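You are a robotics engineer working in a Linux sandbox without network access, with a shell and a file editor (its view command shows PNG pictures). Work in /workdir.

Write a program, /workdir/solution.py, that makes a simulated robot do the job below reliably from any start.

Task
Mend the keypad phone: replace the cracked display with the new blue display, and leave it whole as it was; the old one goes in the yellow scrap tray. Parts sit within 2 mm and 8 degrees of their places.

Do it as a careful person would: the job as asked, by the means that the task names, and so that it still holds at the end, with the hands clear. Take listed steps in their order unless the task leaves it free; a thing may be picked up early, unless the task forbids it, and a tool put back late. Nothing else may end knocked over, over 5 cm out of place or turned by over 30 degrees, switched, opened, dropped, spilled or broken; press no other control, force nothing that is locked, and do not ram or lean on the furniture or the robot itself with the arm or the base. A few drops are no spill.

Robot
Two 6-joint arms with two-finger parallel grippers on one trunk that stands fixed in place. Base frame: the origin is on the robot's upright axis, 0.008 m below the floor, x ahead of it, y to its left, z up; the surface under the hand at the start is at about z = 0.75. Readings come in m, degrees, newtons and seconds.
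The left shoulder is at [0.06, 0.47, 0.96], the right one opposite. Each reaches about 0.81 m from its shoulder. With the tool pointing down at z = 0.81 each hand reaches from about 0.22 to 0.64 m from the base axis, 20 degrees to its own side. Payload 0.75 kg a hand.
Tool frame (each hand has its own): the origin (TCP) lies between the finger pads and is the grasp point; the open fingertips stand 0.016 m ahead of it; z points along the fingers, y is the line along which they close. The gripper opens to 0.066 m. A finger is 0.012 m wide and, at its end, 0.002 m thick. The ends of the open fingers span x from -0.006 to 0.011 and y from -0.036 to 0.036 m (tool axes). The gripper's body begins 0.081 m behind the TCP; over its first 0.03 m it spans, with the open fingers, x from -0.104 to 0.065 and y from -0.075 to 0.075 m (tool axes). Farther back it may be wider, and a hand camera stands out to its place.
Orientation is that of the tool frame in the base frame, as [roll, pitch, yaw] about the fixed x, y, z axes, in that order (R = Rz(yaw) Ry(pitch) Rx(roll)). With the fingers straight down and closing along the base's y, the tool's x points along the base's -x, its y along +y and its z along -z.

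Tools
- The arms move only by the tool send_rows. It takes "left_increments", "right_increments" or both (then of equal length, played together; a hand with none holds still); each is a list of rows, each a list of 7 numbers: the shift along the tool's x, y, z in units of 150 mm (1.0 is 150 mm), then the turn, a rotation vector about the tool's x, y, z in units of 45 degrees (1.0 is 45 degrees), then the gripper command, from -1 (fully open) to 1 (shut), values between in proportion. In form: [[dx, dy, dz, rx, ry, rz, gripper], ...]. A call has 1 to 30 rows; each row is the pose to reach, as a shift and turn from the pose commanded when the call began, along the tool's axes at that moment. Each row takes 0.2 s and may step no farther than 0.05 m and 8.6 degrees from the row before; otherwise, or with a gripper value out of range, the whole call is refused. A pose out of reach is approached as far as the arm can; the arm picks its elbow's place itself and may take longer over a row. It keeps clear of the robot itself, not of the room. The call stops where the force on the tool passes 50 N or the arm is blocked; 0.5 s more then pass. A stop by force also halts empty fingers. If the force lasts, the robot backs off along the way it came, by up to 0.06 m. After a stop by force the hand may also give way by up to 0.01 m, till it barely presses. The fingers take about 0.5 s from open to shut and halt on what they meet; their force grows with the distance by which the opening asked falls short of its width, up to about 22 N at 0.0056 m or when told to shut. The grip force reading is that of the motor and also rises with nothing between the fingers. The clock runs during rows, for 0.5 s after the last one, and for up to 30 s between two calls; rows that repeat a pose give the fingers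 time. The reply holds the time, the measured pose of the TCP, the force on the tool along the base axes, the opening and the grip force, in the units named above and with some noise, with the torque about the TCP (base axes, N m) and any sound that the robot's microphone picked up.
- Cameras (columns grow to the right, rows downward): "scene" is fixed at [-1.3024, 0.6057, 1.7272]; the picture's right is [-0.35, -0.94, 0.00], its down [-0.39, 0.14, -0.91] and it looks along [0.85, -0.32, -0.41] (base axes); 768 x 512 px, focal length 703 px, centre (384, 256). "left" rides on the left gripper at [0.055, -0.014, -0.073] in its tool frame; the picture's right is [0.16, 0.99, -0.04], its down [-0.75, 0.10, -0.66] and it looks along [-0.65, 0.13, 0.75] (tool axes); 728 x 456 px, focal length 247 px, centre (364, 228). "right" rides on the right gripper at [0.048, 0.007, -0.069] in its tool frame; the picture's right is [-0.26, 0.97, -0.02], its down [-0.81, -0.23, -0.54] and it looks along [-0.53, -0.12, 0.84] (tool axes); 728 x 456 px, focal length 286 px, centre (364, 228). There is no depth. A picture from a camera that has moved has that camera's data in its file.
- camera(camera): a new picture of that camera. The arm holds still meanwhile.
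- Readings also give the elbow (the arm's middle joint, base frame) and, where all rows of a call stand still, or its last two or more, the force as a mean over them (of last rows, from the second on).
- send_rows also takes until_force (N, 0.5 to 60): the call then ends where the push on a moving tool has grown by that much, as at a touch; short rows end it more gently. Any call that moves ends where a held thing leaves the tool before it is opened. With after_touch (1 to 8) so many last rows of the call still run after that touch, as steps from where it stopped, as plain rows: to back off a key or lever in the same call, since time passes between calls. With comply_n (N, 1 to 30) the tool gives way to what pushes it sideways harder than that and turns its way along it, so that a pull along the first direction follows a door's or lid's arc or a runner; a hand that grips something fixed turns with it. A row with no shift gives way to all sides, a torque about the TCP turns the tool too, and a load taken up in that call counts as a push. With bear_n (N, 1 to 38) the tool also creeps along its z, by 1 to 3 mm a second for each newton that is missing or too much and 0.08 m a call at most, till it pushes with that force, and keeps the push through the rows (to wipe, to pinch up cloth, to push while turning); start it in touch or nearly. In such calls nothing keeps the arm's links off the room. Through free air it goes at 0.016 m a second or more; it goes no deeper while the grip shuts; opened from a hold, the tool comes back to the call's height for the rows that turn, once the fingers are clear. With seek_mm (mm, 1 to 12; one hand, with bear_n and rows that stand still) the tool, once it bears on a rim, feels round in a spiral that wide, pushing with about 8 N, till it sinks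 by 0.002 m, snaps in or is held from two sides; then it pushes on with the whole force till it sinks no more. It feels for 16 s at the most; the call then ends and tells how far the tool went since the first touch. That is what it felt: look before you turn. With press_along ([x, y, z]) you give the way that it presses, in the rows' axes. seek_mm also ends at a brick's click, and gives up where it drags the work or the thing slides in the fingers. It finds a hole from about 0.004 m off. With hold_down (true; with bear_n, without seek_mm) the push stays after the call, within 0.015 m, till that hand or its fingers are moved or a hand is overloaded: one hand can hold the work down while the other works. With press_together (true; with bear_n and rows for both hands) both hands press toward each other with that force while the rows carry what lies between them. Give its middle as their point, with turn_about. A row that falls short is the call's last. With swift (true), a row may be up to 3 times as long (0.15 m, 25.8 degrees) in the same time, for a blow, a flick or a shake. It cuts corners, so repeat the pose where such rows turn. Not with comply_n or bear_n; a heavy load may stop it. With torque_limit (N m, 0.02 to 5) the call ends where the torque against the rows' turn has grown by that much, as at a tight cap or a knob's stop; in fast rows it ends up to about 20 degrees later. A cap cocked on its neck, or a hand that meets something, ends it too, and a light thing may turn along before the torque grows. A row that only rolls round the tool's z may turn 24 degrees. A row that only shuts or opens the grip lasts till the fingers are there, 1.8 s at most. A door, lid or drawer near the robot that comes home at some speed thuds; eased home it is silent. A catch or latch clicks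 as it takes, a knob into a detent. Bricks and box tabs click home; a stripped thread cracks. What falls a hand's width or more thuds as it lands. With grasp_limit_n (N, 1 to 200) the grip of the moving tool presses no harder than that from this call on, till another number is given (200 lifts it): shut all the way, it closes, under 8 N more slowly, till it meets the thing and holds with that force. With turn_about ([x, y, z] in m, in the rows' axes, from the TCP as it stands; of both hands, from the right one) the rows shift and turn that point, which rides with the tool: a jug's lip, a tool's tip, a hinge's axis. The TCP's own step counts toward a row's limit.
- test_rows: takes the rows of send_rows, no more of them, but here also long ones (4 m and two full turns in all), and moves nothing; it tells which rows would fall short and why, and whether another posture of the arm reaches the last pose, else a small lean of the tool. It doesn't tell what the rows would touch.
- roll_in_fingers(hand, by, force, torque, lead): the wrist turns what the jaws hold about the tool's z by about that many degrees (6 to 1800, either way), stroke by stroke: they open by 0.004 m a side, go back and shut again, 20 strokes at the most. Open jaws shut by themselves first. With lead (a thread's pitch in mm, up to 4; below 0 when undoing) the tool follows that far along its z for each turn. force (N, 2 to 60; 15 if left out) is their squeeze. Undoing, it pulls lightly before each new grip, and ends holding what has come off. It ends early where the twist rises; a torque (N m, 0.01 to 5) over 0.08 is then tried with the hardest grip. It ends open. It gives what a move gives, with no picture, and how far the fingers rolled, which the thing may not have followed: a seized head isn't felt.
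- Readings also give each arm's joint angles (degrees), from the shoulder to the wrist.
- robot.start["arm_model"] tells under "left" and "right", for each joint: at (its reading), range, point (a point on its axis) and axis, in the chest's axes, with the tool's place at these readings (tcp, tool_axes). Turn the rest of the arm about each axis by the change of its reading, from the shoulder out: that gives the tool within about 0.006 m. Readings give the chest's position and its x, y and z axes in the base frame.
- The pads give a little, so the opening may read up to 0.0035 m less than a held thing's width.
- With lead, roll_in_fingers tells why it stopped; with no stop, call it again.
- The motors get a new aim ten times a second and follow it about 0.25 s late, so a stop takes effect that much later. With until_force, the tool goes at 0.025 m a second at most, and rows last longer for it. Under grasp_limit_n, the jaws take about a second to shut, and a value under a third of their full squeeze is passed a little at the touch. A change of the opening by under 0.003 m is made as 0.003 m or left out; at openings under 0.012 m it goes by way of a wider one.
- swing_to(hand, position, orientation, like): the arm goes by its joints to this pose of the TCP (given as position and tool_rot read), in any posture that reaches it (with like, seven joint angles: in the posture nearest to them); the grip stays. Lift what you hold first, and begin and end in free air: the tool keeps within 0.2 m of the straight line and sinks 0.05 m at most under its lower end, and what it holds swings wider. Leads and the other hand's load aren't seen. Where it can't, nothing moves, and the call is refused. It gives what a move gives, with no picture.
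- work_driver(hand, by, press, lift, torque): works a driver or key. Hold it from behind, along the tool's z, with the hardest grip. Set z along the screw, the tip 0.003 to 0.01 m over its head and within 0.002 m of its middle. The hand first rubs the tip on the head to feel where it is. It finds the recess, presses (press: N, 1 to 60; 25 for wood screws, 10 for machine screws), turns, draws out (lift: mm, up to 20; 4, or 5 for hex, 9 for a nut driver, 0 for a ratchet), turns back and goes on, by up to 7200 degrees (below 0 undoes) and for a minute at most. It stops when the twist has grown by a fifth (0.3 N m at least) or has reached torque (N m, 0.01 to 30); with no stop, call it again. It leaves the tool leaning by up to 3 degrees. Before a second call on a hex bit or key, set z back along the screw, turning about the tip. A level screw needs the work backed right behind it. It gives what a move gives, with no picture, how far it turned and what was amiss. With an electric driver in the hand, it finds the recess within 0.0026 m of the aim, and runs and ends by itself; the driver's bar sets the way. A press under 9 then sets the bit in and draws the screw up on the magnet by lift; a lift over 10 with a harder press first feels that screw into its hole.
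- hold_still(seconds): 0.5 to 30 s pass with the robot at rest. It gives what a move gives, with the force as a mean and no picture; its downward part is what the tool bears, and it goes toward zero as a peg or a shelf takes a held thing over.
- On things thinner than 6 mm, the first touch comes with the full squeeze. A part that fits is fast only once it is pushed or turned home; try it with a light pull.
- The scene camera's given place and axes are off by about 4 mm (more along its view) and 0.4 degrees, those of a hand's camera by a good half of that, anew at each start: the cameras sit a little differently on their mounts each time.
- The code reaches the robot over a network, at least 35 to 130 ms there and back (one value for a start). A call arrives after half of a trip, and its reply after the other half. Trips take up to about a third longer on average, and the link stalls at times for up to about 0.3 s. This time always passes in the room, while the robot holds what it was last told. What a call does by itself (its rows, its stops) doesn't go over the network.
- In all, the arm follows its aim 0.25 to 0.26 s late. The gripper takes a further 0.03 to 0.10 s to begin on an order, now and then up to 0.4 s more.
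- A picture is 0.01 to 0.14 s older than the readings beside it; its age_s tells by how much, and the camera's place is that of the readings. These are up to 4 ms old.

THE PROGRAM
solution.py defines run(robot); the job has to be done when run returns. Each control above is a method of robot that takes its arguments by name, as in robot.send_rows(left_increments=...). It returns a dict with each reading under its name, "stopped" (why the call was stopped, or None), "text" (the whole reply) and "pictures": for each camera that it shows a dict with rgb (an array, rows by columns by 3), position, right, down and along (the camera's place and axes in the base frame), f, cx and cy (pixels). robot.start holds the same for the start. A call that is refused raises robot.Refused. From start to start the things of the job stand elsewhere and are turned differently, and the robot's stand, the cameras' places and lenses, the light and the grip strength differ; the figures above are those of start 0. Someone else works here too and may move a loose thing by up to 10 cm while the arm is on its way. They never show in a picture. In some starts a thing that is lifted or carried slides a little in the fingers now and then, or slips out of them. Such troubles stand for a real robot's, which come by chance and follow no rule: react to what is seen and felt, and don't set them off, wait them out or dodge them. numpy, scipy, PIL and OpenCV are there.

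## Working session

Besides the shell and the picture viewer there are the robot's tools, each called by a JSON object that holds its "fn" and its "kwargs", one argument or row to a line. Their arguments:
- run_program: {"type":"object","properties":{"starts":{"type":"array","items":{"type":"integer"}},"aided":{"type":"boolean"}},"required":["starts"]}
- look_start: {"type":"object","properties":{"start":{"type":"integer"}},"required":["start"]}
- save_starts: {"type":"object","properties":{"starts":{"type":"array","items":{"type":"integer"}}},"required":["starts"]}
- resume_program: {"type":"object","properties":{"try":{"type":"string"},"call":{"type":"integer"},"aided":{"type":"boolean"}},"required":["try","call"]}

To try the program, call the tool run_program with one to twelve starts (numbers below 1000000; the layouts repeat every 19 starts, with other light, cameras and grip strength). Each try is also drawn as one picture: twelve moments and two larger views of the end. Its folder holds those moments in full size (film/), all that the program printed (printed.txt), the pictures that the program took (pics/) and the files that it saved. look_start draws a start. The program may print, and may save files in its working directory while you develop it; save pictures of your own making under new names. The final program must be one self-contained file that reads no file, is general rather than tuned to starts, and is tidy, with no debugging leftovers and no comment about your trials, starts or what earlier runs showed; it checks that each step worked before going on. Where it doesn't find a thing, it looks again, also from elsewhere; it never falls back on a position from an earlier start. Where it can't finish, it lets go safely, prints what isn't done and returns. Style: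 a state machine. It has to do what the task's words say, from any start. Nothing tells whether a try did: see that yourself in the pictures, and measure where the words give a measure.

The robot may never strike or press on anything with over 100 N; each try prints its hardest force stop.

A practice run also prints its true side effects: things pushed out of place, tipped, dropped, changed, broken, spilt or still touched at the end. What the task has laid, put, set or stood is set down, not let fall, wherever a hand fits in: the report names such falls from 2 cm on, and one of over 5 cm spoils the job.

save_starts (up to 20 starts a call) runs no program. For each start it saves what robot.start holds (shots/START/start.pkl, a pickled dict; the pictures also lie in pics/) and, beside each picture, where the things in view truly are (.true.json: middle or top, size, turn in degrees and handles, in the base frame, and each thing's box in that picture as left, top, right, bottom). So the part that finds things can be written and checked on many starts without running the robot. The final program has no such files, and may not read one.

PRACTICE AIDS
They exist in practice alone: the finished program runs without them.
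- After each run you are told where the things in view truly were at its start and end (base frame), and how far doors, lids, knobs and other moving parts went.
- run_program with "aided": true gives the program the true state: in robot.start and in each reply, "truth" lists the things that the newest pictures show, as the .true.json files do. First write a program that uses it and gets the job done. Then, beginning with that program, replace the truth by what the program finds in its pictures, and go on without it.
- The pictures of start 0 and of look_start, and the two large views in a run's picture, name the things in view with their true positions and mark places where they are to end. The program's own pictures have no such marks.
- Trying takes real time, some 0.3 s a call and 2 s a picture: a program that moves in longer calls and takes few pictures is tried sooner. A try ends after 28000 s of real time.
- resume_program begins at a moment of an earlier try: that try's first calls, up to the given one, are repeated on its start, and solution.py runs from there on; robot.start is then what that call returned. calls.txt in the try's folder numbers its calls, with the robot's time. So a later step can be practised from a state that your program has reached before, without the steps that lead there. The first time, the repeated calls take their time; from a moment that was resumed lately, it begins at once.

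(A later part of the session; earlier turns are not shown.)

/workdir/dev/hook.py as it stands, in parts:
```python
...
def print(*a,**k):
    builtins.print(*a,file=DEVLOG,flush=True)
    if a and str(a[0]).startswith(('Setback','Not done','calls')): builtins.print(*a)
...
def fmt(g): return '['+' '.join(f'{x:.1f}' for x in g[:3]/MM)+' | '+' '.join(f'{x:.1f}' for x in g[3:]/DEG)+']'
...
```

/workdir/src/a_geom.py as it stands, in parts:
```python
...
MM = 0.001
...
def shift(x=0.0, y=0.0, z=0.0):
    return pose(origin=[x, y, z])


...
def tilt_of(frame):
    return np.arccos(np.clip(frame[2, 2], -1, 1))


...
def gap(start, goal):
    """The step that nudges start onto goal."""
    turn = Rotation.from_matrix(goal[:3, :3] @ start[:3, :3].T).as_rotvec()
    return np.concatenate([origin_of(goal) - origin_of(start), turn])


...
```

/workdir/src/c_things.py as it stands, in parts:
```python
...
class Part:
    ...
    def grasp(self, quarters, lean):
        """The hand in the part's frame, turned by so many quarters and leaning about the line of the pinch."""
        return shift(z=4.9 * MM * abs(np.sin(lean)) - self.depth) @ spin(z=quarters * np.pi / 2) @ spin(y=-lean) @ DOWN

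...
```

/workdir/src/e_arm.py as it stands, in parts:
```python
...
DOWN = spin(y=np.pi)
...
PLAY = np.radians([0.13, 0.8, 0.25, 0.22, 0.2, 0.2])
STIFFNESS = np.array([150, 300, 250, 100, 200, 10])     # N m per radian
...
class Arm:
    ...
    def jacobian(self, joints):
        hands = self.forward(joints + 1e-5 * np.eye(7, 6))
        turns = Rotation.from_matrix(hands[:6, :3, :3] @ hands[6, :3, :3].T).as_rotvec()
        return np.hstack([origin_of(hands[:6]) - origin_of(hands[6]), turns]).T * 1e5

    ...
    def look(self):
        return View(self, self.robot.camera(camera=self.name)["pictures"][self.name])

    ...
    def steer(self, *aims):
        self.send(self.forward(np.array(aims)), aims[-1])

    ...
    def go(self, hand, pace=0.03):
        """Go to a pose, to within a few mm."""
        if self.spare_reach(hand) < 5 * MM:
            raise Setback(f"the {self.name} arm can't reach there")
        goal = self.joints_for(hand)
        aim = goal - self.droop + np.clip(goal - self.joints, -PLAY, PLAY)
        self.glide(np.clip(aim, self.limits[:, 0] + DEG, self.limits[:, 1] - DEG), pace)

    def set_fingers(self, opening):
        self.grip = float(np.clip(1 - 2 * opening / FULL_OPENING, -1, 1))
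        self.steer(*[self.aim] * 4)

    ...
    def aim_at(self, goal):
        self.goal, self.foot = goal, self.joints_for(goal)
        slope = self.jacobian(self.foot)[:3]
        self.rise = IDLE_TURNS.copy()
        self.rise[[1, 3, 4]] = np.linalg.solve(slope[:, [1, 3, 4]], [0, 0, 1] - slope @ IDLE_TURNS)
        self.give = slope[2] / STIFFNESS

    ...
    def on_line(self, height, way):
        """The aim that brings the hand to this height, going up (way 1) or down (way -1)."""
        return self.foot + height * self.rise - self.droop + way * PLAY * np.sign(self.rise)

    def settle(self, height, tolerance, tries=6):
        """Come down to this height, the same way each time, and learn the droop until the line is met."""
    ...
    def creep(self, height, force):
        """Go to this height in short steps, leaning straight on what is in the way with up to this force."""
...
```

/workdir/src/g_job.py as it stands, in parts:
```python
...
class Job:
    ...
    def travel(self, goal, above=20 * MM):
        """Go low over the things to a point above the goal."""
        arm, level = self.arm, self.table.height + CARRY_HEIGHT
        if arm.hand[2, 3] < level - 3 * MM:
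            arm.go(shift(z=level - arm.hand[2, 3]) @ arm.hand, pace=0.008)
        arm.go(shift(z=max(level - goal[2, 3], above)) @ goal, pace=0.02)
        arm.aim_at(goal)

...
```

```bash
cd /workdir && cat dev/build.sh dev/hook.py dev/x0.py dev/x5.py dev/resume.py dev/env.py dev/refine.py dev/mont.py dev/crop.py
```

```text
#!/bin/bash
# build.sh            -> final solution.py (lines marked #DEV dropped); build.sh x0 -> dev build with dev/hook.py + dev/x0.py
cd /workdir
if [ -z "$1" ]; then cat src/[a-z]_*.py | grep -v '#DEV' > solution.py; else cat src/[a-z]_*.py dev/hook.py dev/$1.py > solution.py; fi
python -m py_compile solution.py && wc -l solution.py

# ======== DEV ONLY ========
import pickle, traceback, time
np.set_printoptions(precision=2, suppress=True, linewidth=200)
import builtins
DEVLOG=open('dev.txt','w')
def print(*a,**k):
    builtins.print(*a,file=DEVLOG,flush=True)
    if a and str(a[0]).startswith(('Setback','Not done','calls')): builtins.print(*a)
class Rec:
    def __init__(s,r): s.r=r; s.start=r.start; s.Refused=r.Refused; s.calls=[('start',{},s.slim(r.start))]; s.T={}; s.fits=[]; s.note(r.start); s.t0=time.time()
    def slim(s,rep): return {k:({c:{a:b for a,b in p.items() if a!='rgb'} for c,p in v.items()} if k=='pictures' else v) for k,v in rep.items()}
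    def note(s,rep):
        if rep.get('pictures'):
            for t in rep.get('truth') or []: s.T[t['name']]=t
    def __getattr__(s,n):
        def f(**kw):
            rep=getattr(s.r,n)(**kw); s.calls.append((n,kw,s.slim(rep))); s.note(rep)
            if rep.get('heard') or rep.get('stopped'): print('      #%d'%(len(s.calls)-1),'heard',rep.get('heard'),'stopped',rep.get('stopped'))
            return rep
        return f
def fmt(g): return '['+' '.join(f'{x:.1f}' for x in g[:3]/MM)+' | '+' '.join(f'{x:.1f}' for x in g[3:]/DEG)+']'
def truths(*names):
    for n,t in REC.T.items():
        if any(k in n for k in names): print('      truth',n,t['centre'],t['yaw'],t['tilt'],t['foot_top_z'])
def dbg(t,a,h): print('        .',len(REC.calls)-1,t,'%.1f'%(h/MM),fmt(gap(a.goal,a.hand)),a.force)
def dbg_fit(t,g,s): print('    #%d'%(len(REC.calls)-1),t,fmt(gap(np.eye(4),inv(g)@s.frame)),'view %.2f match %.2f'%(s.in_view,s.matched)); REC.fits[-1]['use']=t
def enc(J,v):
    if isinstance(v,Arm): return ('@arm',v.name)
    if isinstance(v,Part): return ('@part',J.parts.index(v))
    if isinstance(v,enum.Enum): return ('@enum',type(v).__name__,v.name)
    if isinstance(v,Table): return ('@table',v.height,np.packbits(v.bare),v.yellow.astype(np.int8))
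    if isinstance(v,(list,tuple)): return type(v)(enc(J,x) for x in v)
    return v
def snapshot(J,s):
    return dict(state=s.name,job={k:enc(J,v) for k,v in vars(J).items() if k not in('robot','closed')},parts=[{k:v for k,v in vars(p).items() if k in('frame','tries')} for p in J.parts],
        arms={a.name:{k:copy.deepcopy(v) for k,v in vars(a).items() if k!='robot'} for a in J.arms})
def restore(blob):
    import zlib,base64
    start,call,S=pickle.loads(zlib.decompress(base64.b64decode(blob))); REC.start=start; REC.calls=[('start',{},start)]+[('skipped',{},{})]*call
    J=Job(REC); J.set_scale(S['job']['scale']); arms={a.name:a for a in J.arms}; parts=J.parts
    def dec(v):
        if isinstance(v,tuple) and v and isinstance(v[0],str):
            if v[0]=='@arm': return arms[v[1]]
            if v[0]=='@part': return parts[v[1]]
            if v[0]=='@enum': return globals()[v[1]][v[2]]
            if v[0]=='@table': t=Table(v[1]); t.bare=np.unpackbits(v[2])[:t.bare.size].reshape(t.bare.shape)>0; t.yellow=v[3]*1.0; return t
        return type(v)(dec(x) for x in v) if isinstance(v,(list,tuple)) else v
    vars(J).update({k:dec(v) for k,v in S['job'].items()})
    for p,d in zip(parts,S['parts']): vars(p).update(d)
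    for n,d in S['arms'].items(): vars(arms[n]).update(d)
    return J,State[S['state']]
def dbg_state(J,s):
    print('#%d'%(len(REC.calls)-1),s.name,J.todo[0][0].name if J.todo else ''); REC.extra.setdefault('snaps',{}).setdefault(len(REC.calls)-1,snapshot(J,s))
    if STOP and STOP(J,s): raise KeyboardInterrupt
STOP=None
def dbg_map(J):
    REC.extra.setdefault('maps',[]).append((J.table.bare.copy(),J.table.yellow.astype(np.int8)))
    if J.tray is not None: print('    tray',origin_of(J.tray)/MM,round(yaw_of(J.tray)/DEG))
_vi=View.__init__; _vf=View.fit
def vi(s,arm,p): _vi(s,arm,p); s.call=len(REC.calls)-1
def vf(s,shape,guess,spread,*a):
    r=_vf(s,shape,guess,spread,*a); REC.fits.append(dict(call=s.call,arm=s.arm.name,cal=s.arm.calibration,base=s.arm.base,opening=s.opening,joints=s.joints,shape=[np.float32(f) for f in shape.fields()],guess=guess,spread=spread,frame=r.frame,in_view=r.in_view,matched=r.matched,tag=getattr(shape,'tag',''))); return r
View.__init__=vi; View.fit=vf
def run(robot):
    global REC
    REC=Rec(robot); REC.extra={}
    try: main(REC)
    except KeyboardInterrupt: pass
    except Exception: traceback.print_exc(file=__import__('sys').stdout)
    print('calls',len(REC.calls),'pictures',sum(c[0]=='camera' for c in REC.calls),'real s',round(time.time()-REC.t0))
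    pickle.dump(dict(calls=REC.calls,fits=REC.fits,**REC.extra),open('log.pkl','wb'))
def main(robot):
    Job(robot).run()
def exp(J,s):
    a=J.arm; p=J.part; J.travel(p.frame@J.grasp,0.035)
    def zs(): a.look(); return np.array([REC.T[n]['centre'][2] for n in('keypad phone body',{J.cover:'red front cover',J.clamp:'steel display clamp'}[p])])/MM
    z0=zs()
    for mode,amount in TRIALS:
        a.set_fingers(J.width+0.014); G=p.grasp(0,np.pi-tilt_of(J.grasp))
        if mode=='off': G=shift(y=amount*MM)@G
        a.aim_at(p.frame@G); a.settle(0.008,0.6*MM,3)
        a.creep(0,5); a.sounds.clear(); g=gap(p.frame@p.grasp(0,np.pi-tilt_of(J.grasp)),a.hand); a.set_fingers(0); print(mode,amount,'before',fmt(g),'shut',a.sounds)
        a.aim_at(a.hand)
        if mode=='tug':
            a.steer(a.on_line(0,1)+amount*a.give,a.on_line(0.002,0)); print('    tug',fmt(gap(a.goal,a.hand)),a.sounds)
        if a.height<0.003: a.creep(0.0035,20)
        print('    lifted',a.sounds,zs()-z0)
        a.sounds.clear(); a.creep(-0.003,FORCE); print('    pressed',a.sounds,fmt(gap(a.goal,a.hand)),a.force); a.steer(a.on_line(a.height,-0.5))
FORCE=10
TRIALS=[('off',3),('off',-3),('off',2),('off',-2),('off',4),('off',-4),('tug',12),('tug',12),('tug',20),('tug',20)]
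# resume.py RUN CALL [xN] : dev build that restores the Job at that call; dev/xN.py may define exp(J,state)
import sys,pickle,zlib,base64,os
d=pickle.load(open(f'/workdir/runs/{sys.argv[1]}/log.pkl','rb')); c=int(sys.argv[2])
blob=base64.b64encode(zlib.compress(pickle.dumps((d['calls'][0][2],c,d['snaps'][c])))).decode()
body=open(f'/workdir/dev/{sys.argv[3]}.py').read() if len(sys.argv)>3 else 'def exp(J,s): J.run(s)\n'
open('/workdir/dev/xr.py','w').write(body+f'BLOB={blob!r}\ndef main(robot): exp(*restore(BLOB))\n'); os.system('/workdir/dev/build.sh xr')
import glob, pickle, json, time, sys, numpy as np, cv2
np.set_printoptions(precision=3, suppress=True, linewidth=200)
for _f in sorted(glob.glob('/workdir/src/[a-y]_*.py')): exec(compile(open(_f).read(),_f,'exec'))
class Fake:
    class Refused(Exception): pass
    def __init__(s,start): s.start=start
def save(fn,ims,cols):
    ims=list(ims)
    while len(ims)%cols: ims.append(np.zeros_like(ims[0]))
    cv2.imwrite(fn,np.vstack([np.hstack(ims[i:i+cols]) for i in range(0,len(ims),cols)])[...,::-1])
def draw(v,items,size=500,margin=25,mask=True):
    """items: (shape, frame); crop around them, rotated 180"""
    P=[v.trace(s,f)[1] for s,f in items]; A=np.clip(np.vstack(P),0,[727,455]) if P else np.array([[150,0],[600,450]])
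    c=(A.min(0)+A.max(0))/2; h=(A.max(0)-A.min(0)).max()/2+margin; k=size/2/h
    M=np.array([[-k,0,size/2+k*c[0]],[0,-k,size/2+k*c[1]]])
    im=255*(v.rgb/255)**0.75
    if mask: im[...,2]+=(1-v.clear)*50
    im=cv2.warpAffine(np.clip(im,0,255).astype(np.uint8),M,(size,size),flags=cv2.INTER_CUBIC)
    for p,col in zip(P,[(0,255,255),(255,0,255),(255,255,0),(0,0,255)]*3):
        for q in p@M[:,:2].T+M[:,2]:
            if abs(q).max()<3000: cv2.circle(im,(int(q[0]*16),int(q[1]*16)),14,col,-1,cv2.LINE_AA,4)
    return im
def label(im,t): cv2.putText(im,t,(3,14),0,0.5,(255,255,0),1,cv2.LINE_AA); return im
def shot(s):
    d=pickle.load(open(f'/workdir/shots/{s}/start.pkl','rb')); T={}
    for f in glob.glob(f'/workdir/shots/{s}/pics/*.true.json'):
        j=json.load(open(f)); j=j if isinstance(j,list) else [v for v in j.values() if isinstance(v,list)][0]
        for t in j: T[t['name']]=t
    return d,T
def fmt(g): return ' '.join(f'{x:6.2f}' for x in np.r_[g[:3]/MM,g[3:]/DEG])
class Log:
    def __init__(s,run):
        s.dir=glob.glob(f'/workdir/runs/{run}')[0]; s.d=pickle.load(open(s.dir+'/log.pkl','rb')); s.calls=s.d['calls']; s.fits=s.d['fits']; s.start=s.calls[0][2]
        s.cams=[i for i,c in enumerate(s.calls) if c[0]=='camera']
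    def file(s,i,h):
        fs=sorted([f for f in glob.glob(s.dir+'/pics/*.png') if '/000_' not in f],key=lambda f:int(f.split('/')[-1].split('_')[0]))
        return fs[s.cams.index(i)] if i else f'{s.dir}/pics/000_{h}.png'
    def picture(s,i,h):
        p=dict(s.calls[i][2]['pictures'][h]); p['rgb']=cv2.imread(s.file(i,h))[...,::-1]; return p
    def view(s,i,h=None,cal=True):
        h=h or s.calls[i][1]['camera']; a=Arm(Fake(s.start),h); a.read([c[2] for c in s.calls[:i+1] if h+'_position' in c[2]][-1])
        f=[f for f in s.fits if f['arm']==h]
        if cal and f: a.calibration=f[-1]['cal']; a.base=f[-1]['base']
        return View(a,s.picture(i,h))
    def fitview(s,f):
        v=s.view(f['call'],f['arm']); v.arm.calibration=f['cal']; v.arm.base=f['base']; v.refresh(); return v,Shape(*[np.float64(x) for x in f['shape']])
    def truth(s,i):
        T={}
        for c in s.calls[:i+1]:
            if c[2].get('pictures'):
                for t in c[2].get('truth') or []: T[t['name']]=t
        return T
def joints_log(L,h):
    a=Arm(Fake(L.start),h); T=a.forward(a.joints); aim=a.joints; out=[]
    for i,(n,kw,rep) in enumerate(L.calls):
        if n!='send_rows' or h+'_increments' not in kw: continue
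        r=np.array(kw[h+'_increments'][-1]); T=T@pose(rotation(r[3:6]*45*DEG),r[:3]*0.15); q0=a.joints; a.read(rep); aim=a.solve(T,a.joints)
        out.append((i,a.joints/DEG,(a.joints-q0)/DEG,(aim-a.joints)/DEG,a.force,len(kw[h+'_increments'])))
    return out
# generic refinement of outline numbers: items=(view, builder(P)->Shape, frame, scale key)
from env import *
src=open('/workdir/src/b_shapes.py').read().replace("count = 2 * int(np.sqrt(length + width) * 2.2)","count = 48 if length+width>50 else 24 if length+width>16 else 12")
exec(src)
def refine(P,items,fixed=(),rounds=4,slacks=(3,2,2,2)):
    keys=[k for k in P if k not in fixed]
    for rd in range(rounds):
        H=np.eye(len(keys))*0.5; g=np.zeros(len(keys)); rr=[]
        cache={}
        for it in items:
            v,b,T=it[:3]
            if b not in cache: cache[b]=(b(P),[b({**P,k:P[k]+0.01}) for k in keys])
            S,dS=cache[b]
            f=v.fit(S,T,(5*MM,5*MM,3*DEG,3*DEG),(slacks[rd],2)); T=it[2]=f.frame; it[3:]=[f]
            pts,_,_=v.trace(S,T); E,_=v.edges(S,T,slacks[rd]); idx=np.array([np.abs(pts-p).sum(1).argmin() for p in E.points]); eye=inv(T)@v.eye
            r=E.misses(eye); foot=(pts-S.points)[idx,2]<0
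            def m(S2): return Edges(v,S2.points[idx]-(foot*np.abs(S2.walls[idx]))[:,None]*[0,0,1],E.pixels,E.outward).misses(eye)
            A=np.stack([(m(s)-r)/0.01 for s in dS],1); B=np.stack([(E.misses(inv(nudged(T,d))@v.eye)-r)/1e-5 for d in np.eye(6)*1e-5],1)
            w=np.sqrt(4/(1+(r/(2.0 if rd==0 else 1.0))**2)**2); A*=w[:,None]; B*=w[:,None]; rw=r*w
            Q=np.linalg.qr(B)[0]; A-=Q@(Q.T@A); H+=A.T@A; g+=A.T@rw; rr.append(r)
        d=-np.linalg.solve(H,g)
        for k,x in zip(keys,d): P[k]+=x
        print('round',rd,'median miss',np.median(np.abs(np.concatenate(rr))).round(3),'step',np.abs(d).max().round(2))
    sd=np.sqrt(np.diag(np.linalg.inv(H)))
    print(', '.join(f'{k}={P[k]:.2f}'+(f'(+-{s:.1f})' if s>0.1 else '') for k,s in zip(keys,sd)))
P0=dict(pl=164,pw=103,pr=5,pz=-10,ph=11.5,sx=75.3,sy=43.3,sz=-10,sr=3.7,cz=10,cl=126,cw=52,cr=10,ch=10,w1x=25.7,w1l=38,w1w=35,w1r=2,wz=0,wh=2,w2x=-31.3,w2l=46,w2w=40,w2r=3,
 kz=9,kx=16.5,ky=12.8,kl=8,kw=10.5,kr=1.5,g8=-10.5,g0=-19,gl=5.5,gw=3.8,gy=0,z6=93.)
def holder(p): return Shape.of([Outline(0,0,p['pz'],p['pl'],p['pw'],p['pr'],BLACK,p['ph'])]+[disc(x*p['sx'],y*p['sy'],p['sz'],p['sr'],PALE) for x in(-1,1) for y in(-1,1)])
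def cover(p): return Shape.of([Outline(0,0,0,p['cl'],p['cw'],p['cr'],RED,p['ch']),Outline(p['w1x'],0,p['wz'],p['w1l'],p['w1w'],p['w1r'],less(RED),-p['wh']),Outline(p['w2x'],0,p['wz'],p['w2l'],p['w2w'],p['w2r'],less(RED),-p['wh'])])
def keypad(p): return Shape.of([Outline(p['kx'],p['ky'],0,p['kl'],p['kw'],p['kr'],GREEN),Outline(p['kx'],-p['ky'],0,p['kl'],p['kw'],p['kr'],RED),Outline(p['g8'],p['gy'],0,p['gl'],p['gw'],1.5,DARK),Outline(p['g0'],p['gy'],0,p['gl'],p['gw'],1.8,DARK)])
def closed(p): return holder(p)+cover(p).moved(shift(z=p['cz']*MM))+keypad(p).moved(shift(-31*MM,0,p['kz']*MM))
import sys
from PIL import Image, ImageDraw
# usage: mont.py out cols scale files...
out=sys.argv[1]; cols=int(sys.argv[2]); sc=float(sys.argv[3]); fs=sys.argv[4:]
W,H=int(728*sc),int(456*sc)
M=Image.new('RGB',(W*cols,H*((len(fs)+cols-1)//cols)))
for i,f in enumerate(fs):
    im=Image.open(f).convert('RGB')
    if 'scene' not in f and 'film' not in f: im=im.rotate(180)
    im=im.resize((W,H),Image.LANCZOS); ImageDraw.Draw(im).text((3,3),'/'.join(f.split('/')[-3::2]),fill=(255,255,0))
    M.paste(im,(W*(i%cols),H*(i//cols)))
M.save(out)
import sys, numpy as np, cv2
# crop.py out cols k w h file x y ...  (x,y = centre in the 180-rotated picture)
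out=sys.argv[1]; cols=int(sys.argv[2]); k=float(sys.argv[3]); w=int(sys.argv[4]); h=int(sys.argv[5]); a=sys.argv[6:]; ims=[]
for f,x,y in zip(a[::3],a[1::3],a[2::3]):
    im=cv2.imread(f)[::-1,::-1]; x=int(np.clip(int(x)-w//2,0,728-w)); y=int(np.clip(int(y)-h//2,0,456-h))
    ims.append(cv2.resize((255*(im[y:y+h,x:x+w]/255.)**0.75).astype(np.uint8),None,fx=k,fy=k,interpolation=cv2.INTER_CUBIC))
while len(ims)%cols: ims.append(ims[0]*0)
cv2.imwrite(out,np.vstack([np.hstack(ims[i:i+cols]) for i in range(0,len(ims),cols)]))
```

```bash
cd /workdir && ls runs/017_start0 runs/017_start0/pics | head -90; grep -v '^        \.' runs/017_start0/printed.txt | head -150
```

```text
runs/017_start0:
calls.txt
dev.txt
film
film.png
log.pkl
pics
printed.txt
solution.py

runs/017_start0/pics:
000_left.json
000_left.png
000_right.json
000_right.png
000_scene.json
000_scene.png
001_left.json
001_left.png
006_left.json
006_left.png
009_left.json
009_left.png
011_left.json
011_left.png
014_left.json
014_left.png
016_left.json
016_left.png
018_left.json
018_left.png
021_left.json
021_left.png
023_left.json
023_left.png
028_right.json
028_right.png
031_right.json
031_right.png
033_right.json
033_right.png
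035_right.json
035_right.png
038_right.json
038_right.png
040_right.json
040_right.png
042_right.json
042_right.png
045_right.json
045_right.png
047_right.json
047_right.png
050_right.json
050_right.png
052_right.json
052_right.png
057_left.json
057_left.png
059_left.json
059_left.png
061_left.json
061_left.png
068_right.json
068_right.png
075_right.json
075_right.png
112_right.json
112_right.png
118_right.json
118_right.png
156_right.json
156_right.png
164_right.json
164_right.png
198_right.json
198_right.png
203_right.json
203_right.png
239_left.json
239_left.png
244_left.json
244_left.png
258_left.json
258_left.png
276_right.json
276_right.png
281_right.json
281_right.png
295_right.json
Setback: the right arm was stopped: stopped in row 12 (right hand): the held thing left the tool; the commanded pose is now the measured one
calls 514 pictures 61 real s 452
```

View /workdir/start0/pics/000_right.png

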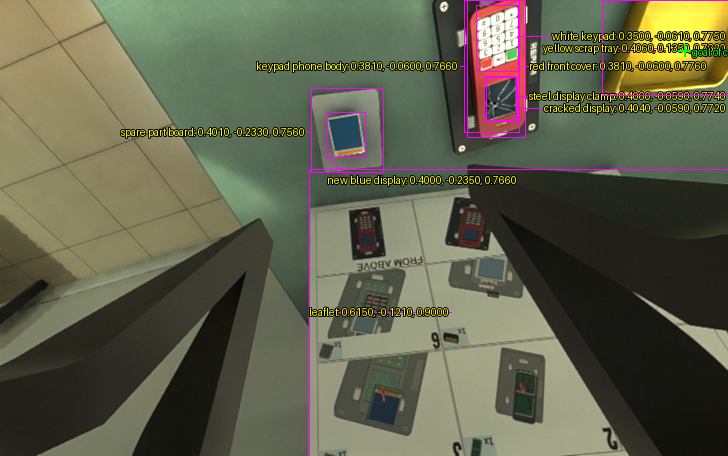

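```bash
cd /workdir && grep -v '^        \.' runs/017_start0/dev.txt | cut -c1-170
```

```text
#0 FIND_PHONE front cover
#1 CALIBRATE front cover
    left res 0.18 8 scale [98.54 98.54 98.19] phone [392.57 -47.91 771.95]
    right res 0.19 8 scale [98.77 98.77 99.27] phone [389.03 -60.14 770.11]
#37 SURVEY front cover
    tray [415.05 133.38 752.76] 80
#51 PLAN front cover
    right cost 12.3 quarters 0 lean 0 State.PARK
#53 TAKE front cover
    #56 take [-0.1 -0.1 1.0 | -0.1 0.4 -0.1] view 0.86 match 0.95
    #61 take [0.6 -0.2 -0.4 | -0.1 0.3 -0.0] view 0.87 match 0.85
    width 51.1 for 51.4 [-0.1 -0.3 -0.7 | -0.0 -0.1 -0.2]
      #70 heard pop stopped None
#75 PARK front cover
    spot [ 280.   -168.    758.69] yaw 0 cost 1.3 margin 16
    touch [-0.1 -1.0 0.1 | -0.1 -0.1 -0.2] [-0.4 -1.5  7.3]
#89 NEXT front cover
#89 PLAN keypad
    right cost 12.2 quarters 0 lean 0 State.PARK
#89 TAKE keypad
    #93 take [0.0 -0.4 0.9 | 0.3 -0.2 -0.2] view 1.00 match 0.97
    #98 take [0.2 -0.0 -0.0 | 0.3 -0.1 -0.1] view 1.00 match 0.90
    width 40.9 for 41.5 [-1.0 0.3 -1.3 | -0.0 0.2 0.2]
#117 PARK keypad
    spot [264.   -80.   759.68] yaw 0 cost 1.1 margin 16
    touch [0.6 -0.4 0.5 | 0.0 0.2 -0.4] [-2.1 -3.1  9.9]
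#128 NEXT keypad
#128 PLAN display clamp
    right cost 12.4 quarters 0 lean 0 State.PARK
#128 TAKE display clamp
    #132 take [0.8 -0.2 0.8 | 0.2 -0.4 -0.0] view 1.00 match 0.99
    #138 take [-0.3 -0.2 0.2 | 0.2 -0.5 0.0] view 1.00 match 0.98
    width 43.1 for 43.5 [-0.3 0.1 -1.4 | 0.2 0.2 -0.0]
      #148 heard pop stopped None
#152 PARK display clamp
    spot [256.    -8.   754.72] yaw 0 cost 1.5 margin 16
    touch [1.0 -0.1 0.1 | 0.4 -0.0 -0.4] [ 0.9  1.6 10.9]
#165 NEXT display clamp
#165 PLAN cracked display
    right cost 12.4 quarters 0 lean 0 State.PARK
#165 TAKE cracked display
    #169 take [-0.6 -0.1 1.4 | 0.4 -1.8 0.1] view 1.00 match 0.86
    #174 take [0.0 -0.2 0.2 | 0.5 -1.6 0.1] view 1.00 match 0.86
    width 36.9 for 37.5 [-0.7 -0.2 -1.4 | 0.1 0.0 -0.1]
#187 PARK cracked display
    spot [256.    60.   754.72] yaw 0 cost 2.5 margin 16
    touch [0.1 0.2 1.5 | 0.5 -0.4 0.0] [-1.7 -4.5  4.9]
#201 PLAN cracked display
    left cost 0.2 quarters 0 lean 0 State.SCRAP
#203 TAKE cracked display
    #206 take [0.1 0.4 -1.0 | -0.4 -1.3 -0.1] view 1.00 match 0.86
    #211 take [0.4 0.2 -0.5 | -0.3 -1.4 0.1] view 1.00 match 0.86
    width 36.9 for 37.5 [-0.4 0.8 -0.5 | 0.2 0.2 0.0]
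#221 SCRAP cracked display
    tray [409.88 135.53 752.76] 85
    touch [0.5 -1.4 1.2 | -0.4 0.1 -0.1] [ 0.6 -0.1 12.7]
#234 NEXT cracked display
#234 PLAN new display
    right cost 2.4 quarters 0 lean 0 State.INSERT
#236 TAKE new display
    #240 take [-5.0 1.8 -8.7 | -0.1 1.2 -0.1] view 1.00 match 0.91
    #245 take [-0.3 0.3 0.7 | -0.0 1.3 0.1] view 1.00 match 0.84
    width 36.9 for 37.5 [1.2 1.5 -0.0 | 0.4 -0.1 -0.1]
#252 INSERT new display
      #255 heard None stopped stopped in row 12 (right hand): the held thing left the tool; the commanded pose is now the measured one
Setback: the right arm was stopped: stopped in row 12 (right hand): the held thing left the tool; the commanded pose is now the measured one
#255 RECOVER new display
#256 SEARCH new display
    tray [414.92 131.67 752.76] 81
#270 PLAN new display
    left cost 12.1 quarters 0 lean 0 State.PARK
#270 TAKE new display
    #273 take [3.8 12.6 -9.5 | 0.2 0.3 -0.3] view 1.00 match 0.63
#273 PLAN new display
    left cost 12.1 quarters 0 lean 0 State.PARK
#273 TAKE new display
    #276 take [0.6 0.3 -0.2 | 0.2 0.3 0.0] view 1.00 match 0.62
    #281 take [0.0 0.3 -1.3 | 0.3 0.2 -0.0] view 1.00 match 0.64
    width 36.9 for 37.5 [-0.4 1.0 -1.7 | 0.0 0.4 0.2]
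#289 PARK new display
    spot [252.    60.   754.72] yaw 0 cost 2.5 margin 16
    touch [1.3 0.3 1.7 | 0.1 -0.2 -0.0] [-0.5  1.9 13.7]
#301 PLAN new display
    right cost 1.4 quarters 0 lean 0 State.INSERT
#303 TAKE new display
    #307 take [0.5 0.1 -0.8 | 0.4 -1.5 0.0] view 1.00 match 0.59
    #311 take [0.2 -0.0 -0.4 | 0.5 -1.3 0.2] view 1.00 match 0.61
    width 36.9 for 37.5 [1.0 -0.8 -2.7 | -0.0 -0.2 -0.0]
#324 INSERT new display
    #332 held [0.1 -0.9 0.5 | 0.5 -1.1 -0.0] view 0.80 match 0.65
    #332 body [0.6 -0.2 1.1 | 0.5 -0.2 -0.0] view 0.42 match 0.97
    peck [-0.4 -0.1 2.1 | -0.0 0.2 0.3] [-0.7 -1.7  7.6] []
    peck [-0.2 -0.2 1.9 | -0.1 -0.0 0.2] [-0.9 -1.7 10.1] []
    peck [-0.3 0.1 2.0 | 0.2 -0.1 0.0] [-0.4  0.5  4.8] []
    peck [0.7 0.7 2.0 | 0.1 -0.2 -0.2] [0.7 1.  8.5] []
    peck [0.0 -0.7 2.1 | 0.1 0.0 0.0] [-4.3 -5.3  7.4] []
    peck [-0.1 -0.9 1.8 | -0.1 -0.1 0.1] [ 0.6 -0.3 11.8] []
#373 CHECK new display
    #375 body [0.1 0.0 -0.1 | 0.2 -0.2 0.0] view 0.43 match 0.98
    #375 check [-1.2 0.1 -0.1 | -0.2 -1.2 -0.4] view 1.00 match 0.59
      truth new blue display [0.407, -0.157, 0.753] -77.0 0 [0.75, 0.756]
      truth keypad phone body [0.381, -0.06, 0.766] -88.0 0 [0.761, 0.771]
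      truth steel display clamp [0.251, -0.008, 0.752] -90.0 0 [0.75, 0.755]
      truth cracked display [0.404, -0.059, 0.772] -88.0 0 [0.769, 0.775]
#375 NEXT new display
#375 PLAN display clamp
    right cost 0.5 quarters 0 lean 0 State.INSERT
#375 TAKE display clamp
    #379 take [-0.4 0.2 -0.3 | 0.1 -0.4 0.0] view 1.00 match 0.90
    #382 take [0.3 -0.3 -0.0 | 0.1 -0.2 -0.1] view 1.00 match 0.80
    width 43.1 for 43.5 [1.7 -1.5 -0.3 | 0.1 -0.2 -0.2]
#393 INSERT display clamp
    #399 held [-0.0 -1.6 0.6 | 0.4 -0.3 0.2] view 0.90 match 0.92
    #399 body [-0.0 -0.1 0.1 | 0.1 -0.1 -0.0] view 0.36 match 0.99
    peck [0.4 0.4 4.3 | 0.3 -0.1 0.2] [ 1.2  1.8 10.3] []
      #409 heard snap stopped None
    peck [0.1 -0.4 -0.3 | 0.5 0.0 -0.2] [ 0.7  1.5 13.4] ['snap']
#411 CHECK display clamp
    #413 body [0.1 -0.2 0.1 | 0.2 -0.1 0.0] view 0.41 match 0.99
    #413 check [-0.0 0.0 -0.6 | -0.0 0.0 -0.1] view 1.00 match 0.94
      truth keypad phone body [0.381, -0.06, 0.766] -88.0 0 [0.761, 0.771]
      truth steel display clamp [0.406, -0.059, 0.774] -88.0 0 [0.771, 0.777]
#413 NEXT display clamp
#413 PLAN keypad
    right cost 0.2 quarters 0 lean 0 State.INSERT
#413 TAKE keypad
    #417 take [-0.3 0.4 -0.1 | 0.0 -0.2 0.2] view 1.00 match 1.00
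    #422 take [0.2 -0.2 0.1 | 0.1 -0.3 0.0] view 1.00 match 0.90
    width 40.9 for 41.5 [-0.4 -0.5 -0.7 | -0.3 0.1 0.1]
#438 INSERT keypad
    #443 held [0.8 -0.7 -1.0 | 0.8 -1.7 0.5] view 1.00 match 0.80
    #443 body [-0.2 -0.1 -0.8 | -0.2 -0.1 -0.4] view 0.61 match 0.97
    peck [1.4 1.7 1.9 | 0.4 -0.1 -0.0] [-0.1  0.2  8. ] []
    peck [0.6 1.8 1.6 | 0.4 0.0 0.1] [-0.3 -1.2 11.7] []
    peck [0.8 -0.0 0.4 | 0.5 0.1 0.1] [-1.3  0.8 13.1] []
#464 CHECK keypad
    #466 body [-0.0 0.3 0.1 | -0.3 0.2 0.1] view 1.00 match 0.99
    #466 check [0.2 -0.2 0.1 | 0.2 -0.5 -0.3] view 1.00 match 0.90
      truth white keypad [0.35, -0.061, 0.775] -88.0 0 [0.769, 0.78]
      truth keypad phone body [0.381, -0.06, 0.766] -88.0 0 [0.761, 0.771]
#466 NEXT keypad
#466 PLAN front cover
    right cost 0.3 quarters 0 lean 0 State.INSERT
#466 TAKE front cover
    #470 take [0.8 2.1 -0.0 | 0.0 0.8 2.3] view 0.88 match 0.73
    #474 take [-0.1 0.1 -0.5 | 0.1 0.4 0.0] view 0.87 match 0.79
    width 51.1 for 51.4 [0.1 -0.5 -0.9 | -0.1 -0.1 -0.0]
#487 INSERT front cover
    #494 held [0.0 -0.5 0.5 | -0.0 0.2 -0.1] view 0.80 match 0.75
    #494 body [-0.6 -0.4 0.4 | 0.0 0.1 0.4] view 0.28 match 1.00
    peck [0.3 0.0 1.2 | 0.2 0.2 0.0] [-2.3 -2.9 12.5] []
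      #503 heard snap stopped None
    push [0.3 -0.4 0.3 | 0.2 -0.1 0.1] [-3.1 -2.2 22.6] ['snap']
#509 CHECK front cover
    #511 body [-0.3 -0.5 0.2 | -0.2 0.3 0.3] view 0.53 match 0.98
    #511 check [0.1 0.2 -0.0 | -0.1 0.4 -0.2] view 0.86 match 0.85
      truth keypad phone body [0.381, -0.06, 0.766] -88.0 0 [0.761, 0.771]
      truth red front cover [0.381, -0.06, 0.776] -88.0 0 [0.771, 0.781]
#511 NEXT front cover
#511 FINISH 
calls 514 pictures 61 real s 452
```

```bash
cd /workdir && for r in 019 020 021 022 023; do echo "== $r"; cut -c1-140 runs/${r}_start3/dev.txt | grep -v '^        \.' | head -60; done
```

```text
== 019
#53 TAKE front cover
    #56 take [0.2 0.0 0.7 | -0.1 0.3 -0.0] view 0.78 match 0.94
    #63 take [-0.4 -0.1 -0.2 | -0.2 0.4 -0.0] view 0.81 match 0.94
    width 46.2 for 46.6 [-0.3 -0.4 -1.6 | -0.2 0.1 0.0]
    twist 1 [-0.2 -0.0 0.2 | -0.0 0.0 -0.0] [ 0.3  0.3 -0.1] [-0.14, 0.05, -0.02] 0.0462
    twist -1 [-0.2 0.0 0.2 | -0.0 0.0 -0.1] [-1.8 -0.1 -0.1] [-0.03, 0.0, 0.0] 0.0462
    twist 2 [-0.2 -0.0 0.2 | -0.0 0.0 -0.0] [-1.6 -3.3 -0.1] [0.02, -0.05, -0.01] 0.0462
    twist -2 [-0.2 0.0 0.2 | -0.0 0.0 -0.1] [-2.1 -1.4  1. ] [-0.04, -0.01, 0.08] 0.0462
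    twist 3 [-0.2 0.0 0.2 | -0.0 0.0 -0.0] [-1.9 -0.8  0.1] [-0.05, -0.03, -0.11] 0.0462
    twist -3 [-0.2 0.0 0.2 | -0.0 0.0 -0.2] [-1.6 -2.7 -0.2] [0.0, -0.01, 0.18] 0.0462
    twist 4 [-0.2 0.1 0.2 | -0.1 -0.1 -0.0] [-0.5 -0.2 -0.4] [-0.03, 0.24, -0.22] 0.0462
    twist -4 [-0.2 -0.0 0.2 | -0.1 -0.1 -0.2] [-3.4 -3.3  1.2] [0.1, 0.02, 0.12] 0.0462
    twist 5 [-0.2 0.1 0.2 | -0.1 -0.1 -0.0] [ 1.3 -0.4  1.2] [-0.05, 0.09, -0.14] 0.0462
    twist -5 [-0.2 -0.0 0.2 | -0.1 -0.1 -0.2] [-0.3 -0.3 -0.1] [0.01, 0.09, 0.21] 0.0462
    twist 6 [-0.2 0.1 0.2 | -0.1 -0.1 0.1] [0.1 1.2 1.5] [-0.02, 0.25, -0.25] 0.0462
    twist -6 [-0.2 -0.0 0.2 | -0.1 -0.1 -0.2] [-1.9 -1.3  1. ] [-0.01, 0.05, 0.3] 0.0462
    twist 7 [-0.2 0.1 0.1 | -0.1 -0.1 0.1] [-0.6  1.3  2. ] [-0.06, 0.28, -0.37] 0.0462
    twist -7 [-0.2 -0.0 0.2 | -0.1 0.0 -0.2] [-1.2 -1.  -0.8] [-0.14, -0.25, 0.37] 0.0462
    twist 8 [-0.1 0.1 0.1 | -0.1 -0.1 0.1] [1.  2.2 2. ] [-0.14, 0.26, -0.39] 0.0462
    twist -8 [-0.2 -0.0 0.2 | -0.1 0.0 -0.2] [ 0.5  1.8 -1.2] [-0.12, -0.2, 0.41] 0.0462
      truth keypad phone body [0.437, -0.087, 0.698] -96.0 0 [0.694, 0.702]
      truth red front cover [0.437, -0.087, 0.705] -96.0 0 [0.702, 0.709]
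      #87 heard pop stopped None
#93 PARK front cover
      truth keypad phone body [0.438, -0.087, 0.706] -96.0 1 [0.702, 0.711]
      truth red front cover [0.438, -0.087, 0.714] -96.0 1 [0.71, 0.718]
    spot [ 332.   -176.    691.65] yaw 0 cost 1.2 margin 16
    touch [0.9 0.0 8.7 | -0.8 0.1 -0.1] [-0.8 -0.4  6.2]
Setback: something is in the way of the front cover
#101 RECOVER front cover
#102 PARK front cover
      truth keypad phone body [0.337, -0.18, 0.709] -90.0 1 [0.704, 0.713]
      truth red front cover [0.337, -0.18, 0.716] -90.0 1 [0.712, 0.721]
calls 104 pictures 5 real s 44
== 020
#53 TAKE front cover
    #56 take [0.2 0.0 0.7 | -0.1 0.4 -0.0] view 0.78 match 0.94
    #61 take [-0.0 0.0 -0.5 | -0.1 0.4 -0.0] view 0.80 match 0.94
    width 46.2 for 46.6 [-0.6 -0.3 -3.1 | 0.0 0.3 -0.3]
      #68 heard pop stopped None
    y 1 [-0.2 -0.1 0.1 | -0.1 0.0 0.0] [-2.2 -1.2 -0.5] [0.1, -0.05, 0.02] 0.0462
    y -1 [-0.1 -0.2 0.1 | -0.1 0.0 -0.0] [-0.2 -0.4 -1.4] [0.1, -0.09, 0.0] 0.0462
    y 2 [-0.1 0.1 0.2 | -0.0 0.0 0.0] [-1.  -2.6 -0.9] [-0.04, -0.07, 0.04] 0.0462
    y -2 [0.1 -0.3 0.2 | 0.0 -0.0 -0.0] [-1.6  1.3 -1.1] [0.21, -0.11, 0.06] 0.0462
    y 3 [-0.0 0.3 0.7 | 0.0 0.0 0.0] [-3.1 -5.4  2.9] [-0.16, 0.05, 0.0] 0.0462
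      #73 heard snap stopped None
    y -3 [0.1 -0.3 -0.0 | -0.0 -0.1 -0.0] [4.7 8.3 3.8] [-0.34, 0.28, -0.01] 0.0462
      #74 heard pop stopped None
      truth keypad phone body [0.437, -0.087, 0.698] -96.0 0 [0.694, 0.702]
      truth red front cover [0.436, -0.088, 0.706] -97.0 0 [0.702, 0.709]
#82 PARK front cover
      truth keypad phone body [0.437, -0.087, 0.698] -96.0 0 [0.694, 0.702]
      truth red front cover [0.438, -0.088, 0.713] -96.0 1 [0.709, 0.717]
calls 84 pictures 4 real s 21
== 021
y 4 shut [0.8 -0.4 0.6 | -0.0 -0.1 0.1] []
      #70 heard pop stopped None
    -2 [0.2 0.5 1.2 | -0.1 0.0 0.0] [-0.9 -3.3  1. ] ['pop']
    lifted ['pop'] [0.696, 0.705]
      #83 heard snap stopped None
    pressed ['snap'] [-0.1 0.2 -0.3 | 0.1 -0.0 -0.2] [-1.8 -0.9 32.9]
      #96 heard pop stopped None
roll 4 shut [0.1 -0.2 -0.6 | -0.1 0.1 0.1] []
      #108 heard snap stopped None
    -1 [0.0 0.0 -0.7 | 0.1 -0.1 -0.0] [-0.7 -0.5 -2. ] ['snap']
      #109 heard pop stopped None
    lifted ['snap', 'pop'] [0.694, 0.706]
      #121 heard snap stopped None
    pressed ['snap'] [0.1 -0.1 -1.5 | 0.2 -0.0 -0.0] [-0.9 -1.  32.3]
x 4 shut [0.9 -0.4 -0.2 | 0.2 -0.0 0.0] []
calls 155 pictures 5 real s 78
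== 022
      #66 heard pop stopped None
y 4 shut [-0.6 0.2 -0.5 | -0.2 0.1 0.2] ['pop']
    lifted ['pop'] [0.694, 0.703]
      #72 heard snap stopped None
    pressed ['snap'] [0.0 -0.3 -0.3 | 0.1 -0.0 0.2] [-2.4 -0.7 16.6]
-y 4 shut [0.3 -0.3 -0.5 | 0.2 -0.1 -0.0] []
      #96 heard pop stopped None
    lifted ['pop'] [0.695, 0.703]
    jam 5 [0.2 -0.4 0.9 | -0.3 0.0 0.0] [1.8 3.9 3. ] []
    up  5 [3.5 -0.8 7.5 | -0.3 -0.7 -0.1] [ 4.8  4.2 -4.4] []
    jam 9 [0.1 -0.7 2.3 | -0.2 -0.1 0.0] [ 2.3  6.2 -1.8] []
    up  9 [-0.4 -1.1 3.6 | -0.7 -0.0 -0.2] [ 1.4  5.3 -0.5] []
    jam 14 [0.1 -0.5 1.1 | -0.1 -0.1 -0.0] [ 2.6 10.5  1.8] []
    up  14 [13.8 -16.3 6.2 | -1.1 -0.1 -1.4] [ 1.7  0.6 -4.3] []
      #134 heard snap stopped None
    jam 20 [-0.1 -0.5 -0.1 | -0.1 0.0 -0.0] [ 6.2 16.9  2.4] ['snap']
      #136 heard pop stopped None
    now [0.698, 0.706]
      #149 heard snap stopped None
    pressed ['snap'] [0.1 -0.0 -0.3 | -0.0 -0.1 -0.0] [-2.4 -2.2 15.9]
x 4 shut [-0.1 -0.4 -0.6 | 0.0 0.1 -0.0] []
      #167 heard pop stopped None
    lifted ['pop'] [0.695, 0.703]
    jam 5 [0.4 0.2 2.4 | -0.3 0.0 0.1] [-5.  -1.9 -0.8] []
    up  5 [0.4 0.0 3.6 | -0.6 0.1 0.0] [-3.9 -1.3 -3.5] []
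    jam 9 [2.2 0.8 4.7 | -0.2 -0.4 0.2] [-4.8 -1.2  1. ] []
    up  9 [11.1 -4.6 4.5 | 0.3 -0.8 -1.8] [ 0.3  1.9 19.1] []
    jam 14 [11.3 -3.4 4.6 | 0.3 -1.2 -1.8] [-0.4  4.1 -1.9] []
    up  14 [15.6 -6.3 4.6 | 0.5 -1.2 -2.2] [ 1.4  5.7 18.1] []
    jam 20 [21.8 -9.5 6.1 | 0.5 -2.0 -2.5] [-1.7  1.2 -1.8] []
    up  20 [29.6 -22.3 4.3 | -0.4 -1.8 -2.6] [ 2.1  2.3 17.5] []
    now [0.694, 0.702]
    pressed [] [21.0 -15.6 3.4 | -0.1 -1.2 -1.4] [ 7.6  0.  18.2]
-x 4 shut [3.8 -1.2 4.6 | 0.3 -0.3 -0.5] []
    lifted [] [0.693, 0.702]
    pressed [] [1.7 1.0 -0.1 | 0.5 -0.3 -0.1] [ 0.4  0.7 16. ]
y 4 shut [-0.1 -0.9 -1.1 | -0.1 0.2 -0.1] []
    lifted [] [0.695, 0.703]
    jam 5 [-2.5 5.5 1.0 | 0.4 -0.1 0.1] [1.  1.2 0.2] []
    up  5 [-4.4 5.0 3.2 | -0.2 0.3 0.1] [-1.1  0.8 -3.1] []
    jam 9 [-2.0 2.2 0.8 | -0.1 0.1 -0.7] [-0.2 -3.5 -0.3] []
    up  9 [-5.8 7.8 2.9 | 0.1 0.1 0.6] [ 0.6 -0.5 -3.9] []
    jam 14 [-2.7 3.0 0.6 | 0.3 0.2 -1.1] [-1.7 -5.4  0.4] []
    up  14 [-8.6 17.3 7.5 | 1.2 -0.4 0.9] [ 3.2  3.9 -2.5] []
    jam 20 [-4.4 12.8 5.9 | 1.4 -0.3 0.8] [ 0.9 -1.1 -1.1] []
    up  20 [-17.2 24.1 3.3 | 1.6 0.2 1.5] [-2.5 -2.2  5.6] []
    now [0.698, 0.706]
    pressed [] [0.3 0.3 -0.2 | 0.2 0.1 0.2] [ 0.1  1.5 16.2]
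-y 4 shut [-0.4 -1.0 -0.8 | -0.1 0.2 0.0] []
    lifted [] [0.695, 0.704]
    jam 5 [5.1 -5.4 1.8 | -0.4 0.1 -0.6] [ 1.2  0.8 -0.9] []
    up  5 [5.5 -6.4 5.3 | -0.8 -0.2 -0.6] [ 1.8  2.  -4.1] []
    jam 9 [3.9 -7.9 1.4 | -0.5 0.2 -0.5] [-0.8  1.   2.1] []
    up  9 [5.2 -12.1 3.4 | -1.4 0.6 -0.6] [-2.4 -1.5 -2.4] []
    jam 14 [0.1 -1.6 0.6 | -0.2 0.2 0.7] [ 4.  10.5  4.7] []
    up  14 [11.7 -17.8 3.2 | -1.5 0.1 -1.2] [ 3.1  3.4 -3.2] []
    jam 20 [1.6 -7.0 0.6 | -0.8 0.3 0.6] [1.1 5.1 9.3] []
    up  20 [15.6 -25.4 4.4 | -2.1 -0.1 -1.7] [ 1.3  1.9 -2.7] []
    now [0.696, 0.704]
    pressed [] [0.6 0.2 -0.3 | 0.4 -0.1 0.2] [ 1.1  0.9 15.3]
== 023
off 3 before [0.8 2.0 -0.1 | -0.1 -0.1 -0.2] shut []
      #66 heard pop stopped None
    lifted ['pop'] [0. 3.]
      #75 heard snap stopped None
    pressed ['snap'] [0.3 0.1 -0.2 | 0.1 -0.3 0.2] [-3.2 -2.5 12.3]
off -3 before [-0.1 -3.5 -0.3 | -0.2 0.1 -0.1] shut []
      #91 heard pop stopped None
    lifted ['pop'] [10. 11.]
      #105 heard snap stopped None
    pressed ['snap'] [0.4 -0.1 -0.4 | -0.1 0.0 -0.0] [-0.1 -1.  10.2]
off 2 before [0.7 2.7 0.2 | 0.1 -0.1 0.1] shut []
      #120 heard pop stopped None
    lifted ['pop'] [3. 3.]
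      #130 heard snap stopped None
    pressed ['snap'] [0.1 0.2 0.1 | -0.1 -0.1 -0.0] [-0.3 -1.4 10.9]
off -2 before [0.1 -1.4 0.2 | 0.2 -0.1 0.1] shut []
      #146 heard pop stopped None
    lifted ['pop'] [3. 4.]
      #153 heard snap stopped None
    pressed ['snap'] [0.2 -0.1 -0.2 | 0.1 -0.2 -0.0] [-0.7  1.1 11.6]
off 4 before [1.3 3.7 0.3 | 0.1 -0.0 -0.0] shut []
      #167 heard pop stopped None
    lifted ['pop'] [2. 3.]
      #177 heard snap stopped None
    pressed ['snap'] [0.2 0.0 0.0 | 0.0 0.0 0.0] [-2.5 -2.9 10.4]
off -4 before [-1.0 -4.1 0.4 | -0.1 0.2 -0.1] shut []
      #186 heard pop stopped None
    lifted ['pop'] [2. 3.]
      #194 heard snap stopped None
    pressed ['snap'] [0.8 1.2 0.2 | 0.3 -0.2 -0.1] [ 1.3  2.5 10.9]
tug 12 before [-1.1 -1.4 0.3 | -0.5 0.4 0.1] shut []
    tug [-0.3 -0.1 0.2 | -0.2 0.0 0.0] []
      #211 heard pop stopped None
    lifted ['pop'] [2. 3.]
      #216 heard snap stopped None
    pressed ['snap'] [-0.1 0.1 -0.2 | -0.2 0.0 0.1] [-0.7 -0.9 10.7]
tug 12 before [0.3 0.3 0.3 | 0.0 0.1 0.0] shut []
    tug [-0.1 -0.0 0.1 | -0.0 -0.1 -0.0] []
      #231 heard pop stopped None
    lifted ['pop'] [3. 3.]
      #237 heard snap stopped None
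    pressed ['snap'] [0.3 -0.2 0.1 | 0.1 0.1 0.0] [ 0.4  0.6 11.5]
tug 20 before [-0.3 0.8 -0.0 | 0.1 0.1 -0.1] shut []
    tug [-0.1 -0.1 0.1 | -0.1 0.0 0.0] []
      #253 heard pop stopped None
    lifted ['pop'] [3. 4.]
      #262 heard snap stopped None
    pressed ['snap'] [0.0 -0.3 -0.1 | 0.1 -0.1 -0.1] [-3.2 -3.3 11.1]
tug 20 before [-0.3 -0.0 -1.0 | 0.2 0.2 -0.3] shut []
    tug [-0.1 0.1 0.1 | -0.1 -0.1 -0.0] []
      #275 heard pop stopped None
    lifted ['pop'] [2. 3.]
      #286 heard snap stopped None
    pressed ['snap'] [0.3 0.2 -0.2 | 0.1 -0.0 -0.1] [-0.2 -0.6 10.9]
calls 289 pictures 11 real s 182
```

```bash
cd /workdir && cat > dev/x5.py <<'EOF'
def exp(J,s):
    a=J.arm; p=J.part; J.travel(p.frame@J.grasp,0.035)
    def zs(): a.look(); return np.array([REC.T[n]['centre'][2] for n in('keypad phone body',{J.cover:'red front cover',J.clamp:'steel display clamp'}[p])])/MM
    def tq(): return REC.calls[-1][2].get(a.name+'_torque')
    z0=zs()
    def grab(x=0):
        a.set_fingers(J.width+0.014); G=shift(x=x*MM)@p.grasp(0,np.pi-tilt_of(J.grasp))
        a.aim_at(p.frame@G); a.settle(0.008,0.6*MM,3)
        a.creep(0,5); a.sounds.clear(); a.set_fingers(0); a.aim_at(a.hand)
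    for mode,amount,down in TRIALS:
        if mode=='poke':
            a.set_fingers(J.width+0.014); a.go(shift(z=0.02)@a.hand); a.set_fingers(0)
            a.aim_at(p.frame@shift(*(np.array(amount)*J.scale[:2]*MM))@DOWN); a.settle(0.006,0.8*MM,3); a.sounds.clear()
            a.creep(-0.005,down); print(mode,amount,a.sounds,a.force,fmt(gap(a.goal,a.hand))); popped=list(a.sounds); a.creep(0.008,5); a.go(shift(z=0.012)@a.hand)
            if not popped: continue
            grab()
        elif mode=='end':
            grab(amount); F=[]
            for e in np.arange(0,16,0.7):
                a.steer(a.on_line(0,1)+e*a.give)
                if a.sounds: break
                F=a.force
            print(mode,amount,a.sounds,e,F)
        else:
            grab(); q0=a.joints; Jc=a.jacobian(q0); R=p.frame[:3,:3]; F=None
            if a.sounds: print('   at shutting',a.sounds)
            for k in np.linspace(0,1,11):
                W=np.zeros(6); W[mode]=amount*k; W[2]-=down; W=np.r_[R@W[:3],R@W[3:]]; t=Jc.T@W
                a.steer(q0-a.droop+np.clip(3*t/STIFFNESS,-PLAY,PLAY)+t/STIFFNESS)
                if a.sounds: break
                F=(a.force,tq())
            print(mode,amount,down,'k %.1f'%k,a.sounds,F,fmt(gap(a.goal,a.hand)))
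            a.steer(a.on_line(0,0))
            if not a.sounds: continue
        a.sounds.clear()
        if a.height<0.003: a.creep(0.0035,20)
        print('    lifted',a.sounds,zs()-z0)
        a.sounds.clear(); a.creep(-0.003,FORCE); print('    pressed',a.sounds,fmt(gap(a.goal,a.hand)),a.force); a.steer(a.on_line(a.height,-0.5))
FORCE=12
TRIALS=[('poke',(57,0),30),('poke',(0,22),30),(1,20,10),(0,20,10),(3,1.0,10),(1,-20,10),(3,-1.0,10),('end',45,0),('end',-45,0),('end',0,0),(3,1.0,2),(1,20,2)]
EOF
python dev/resume.py 018_start3 53 x5
```

```text
1226 solution.py
```

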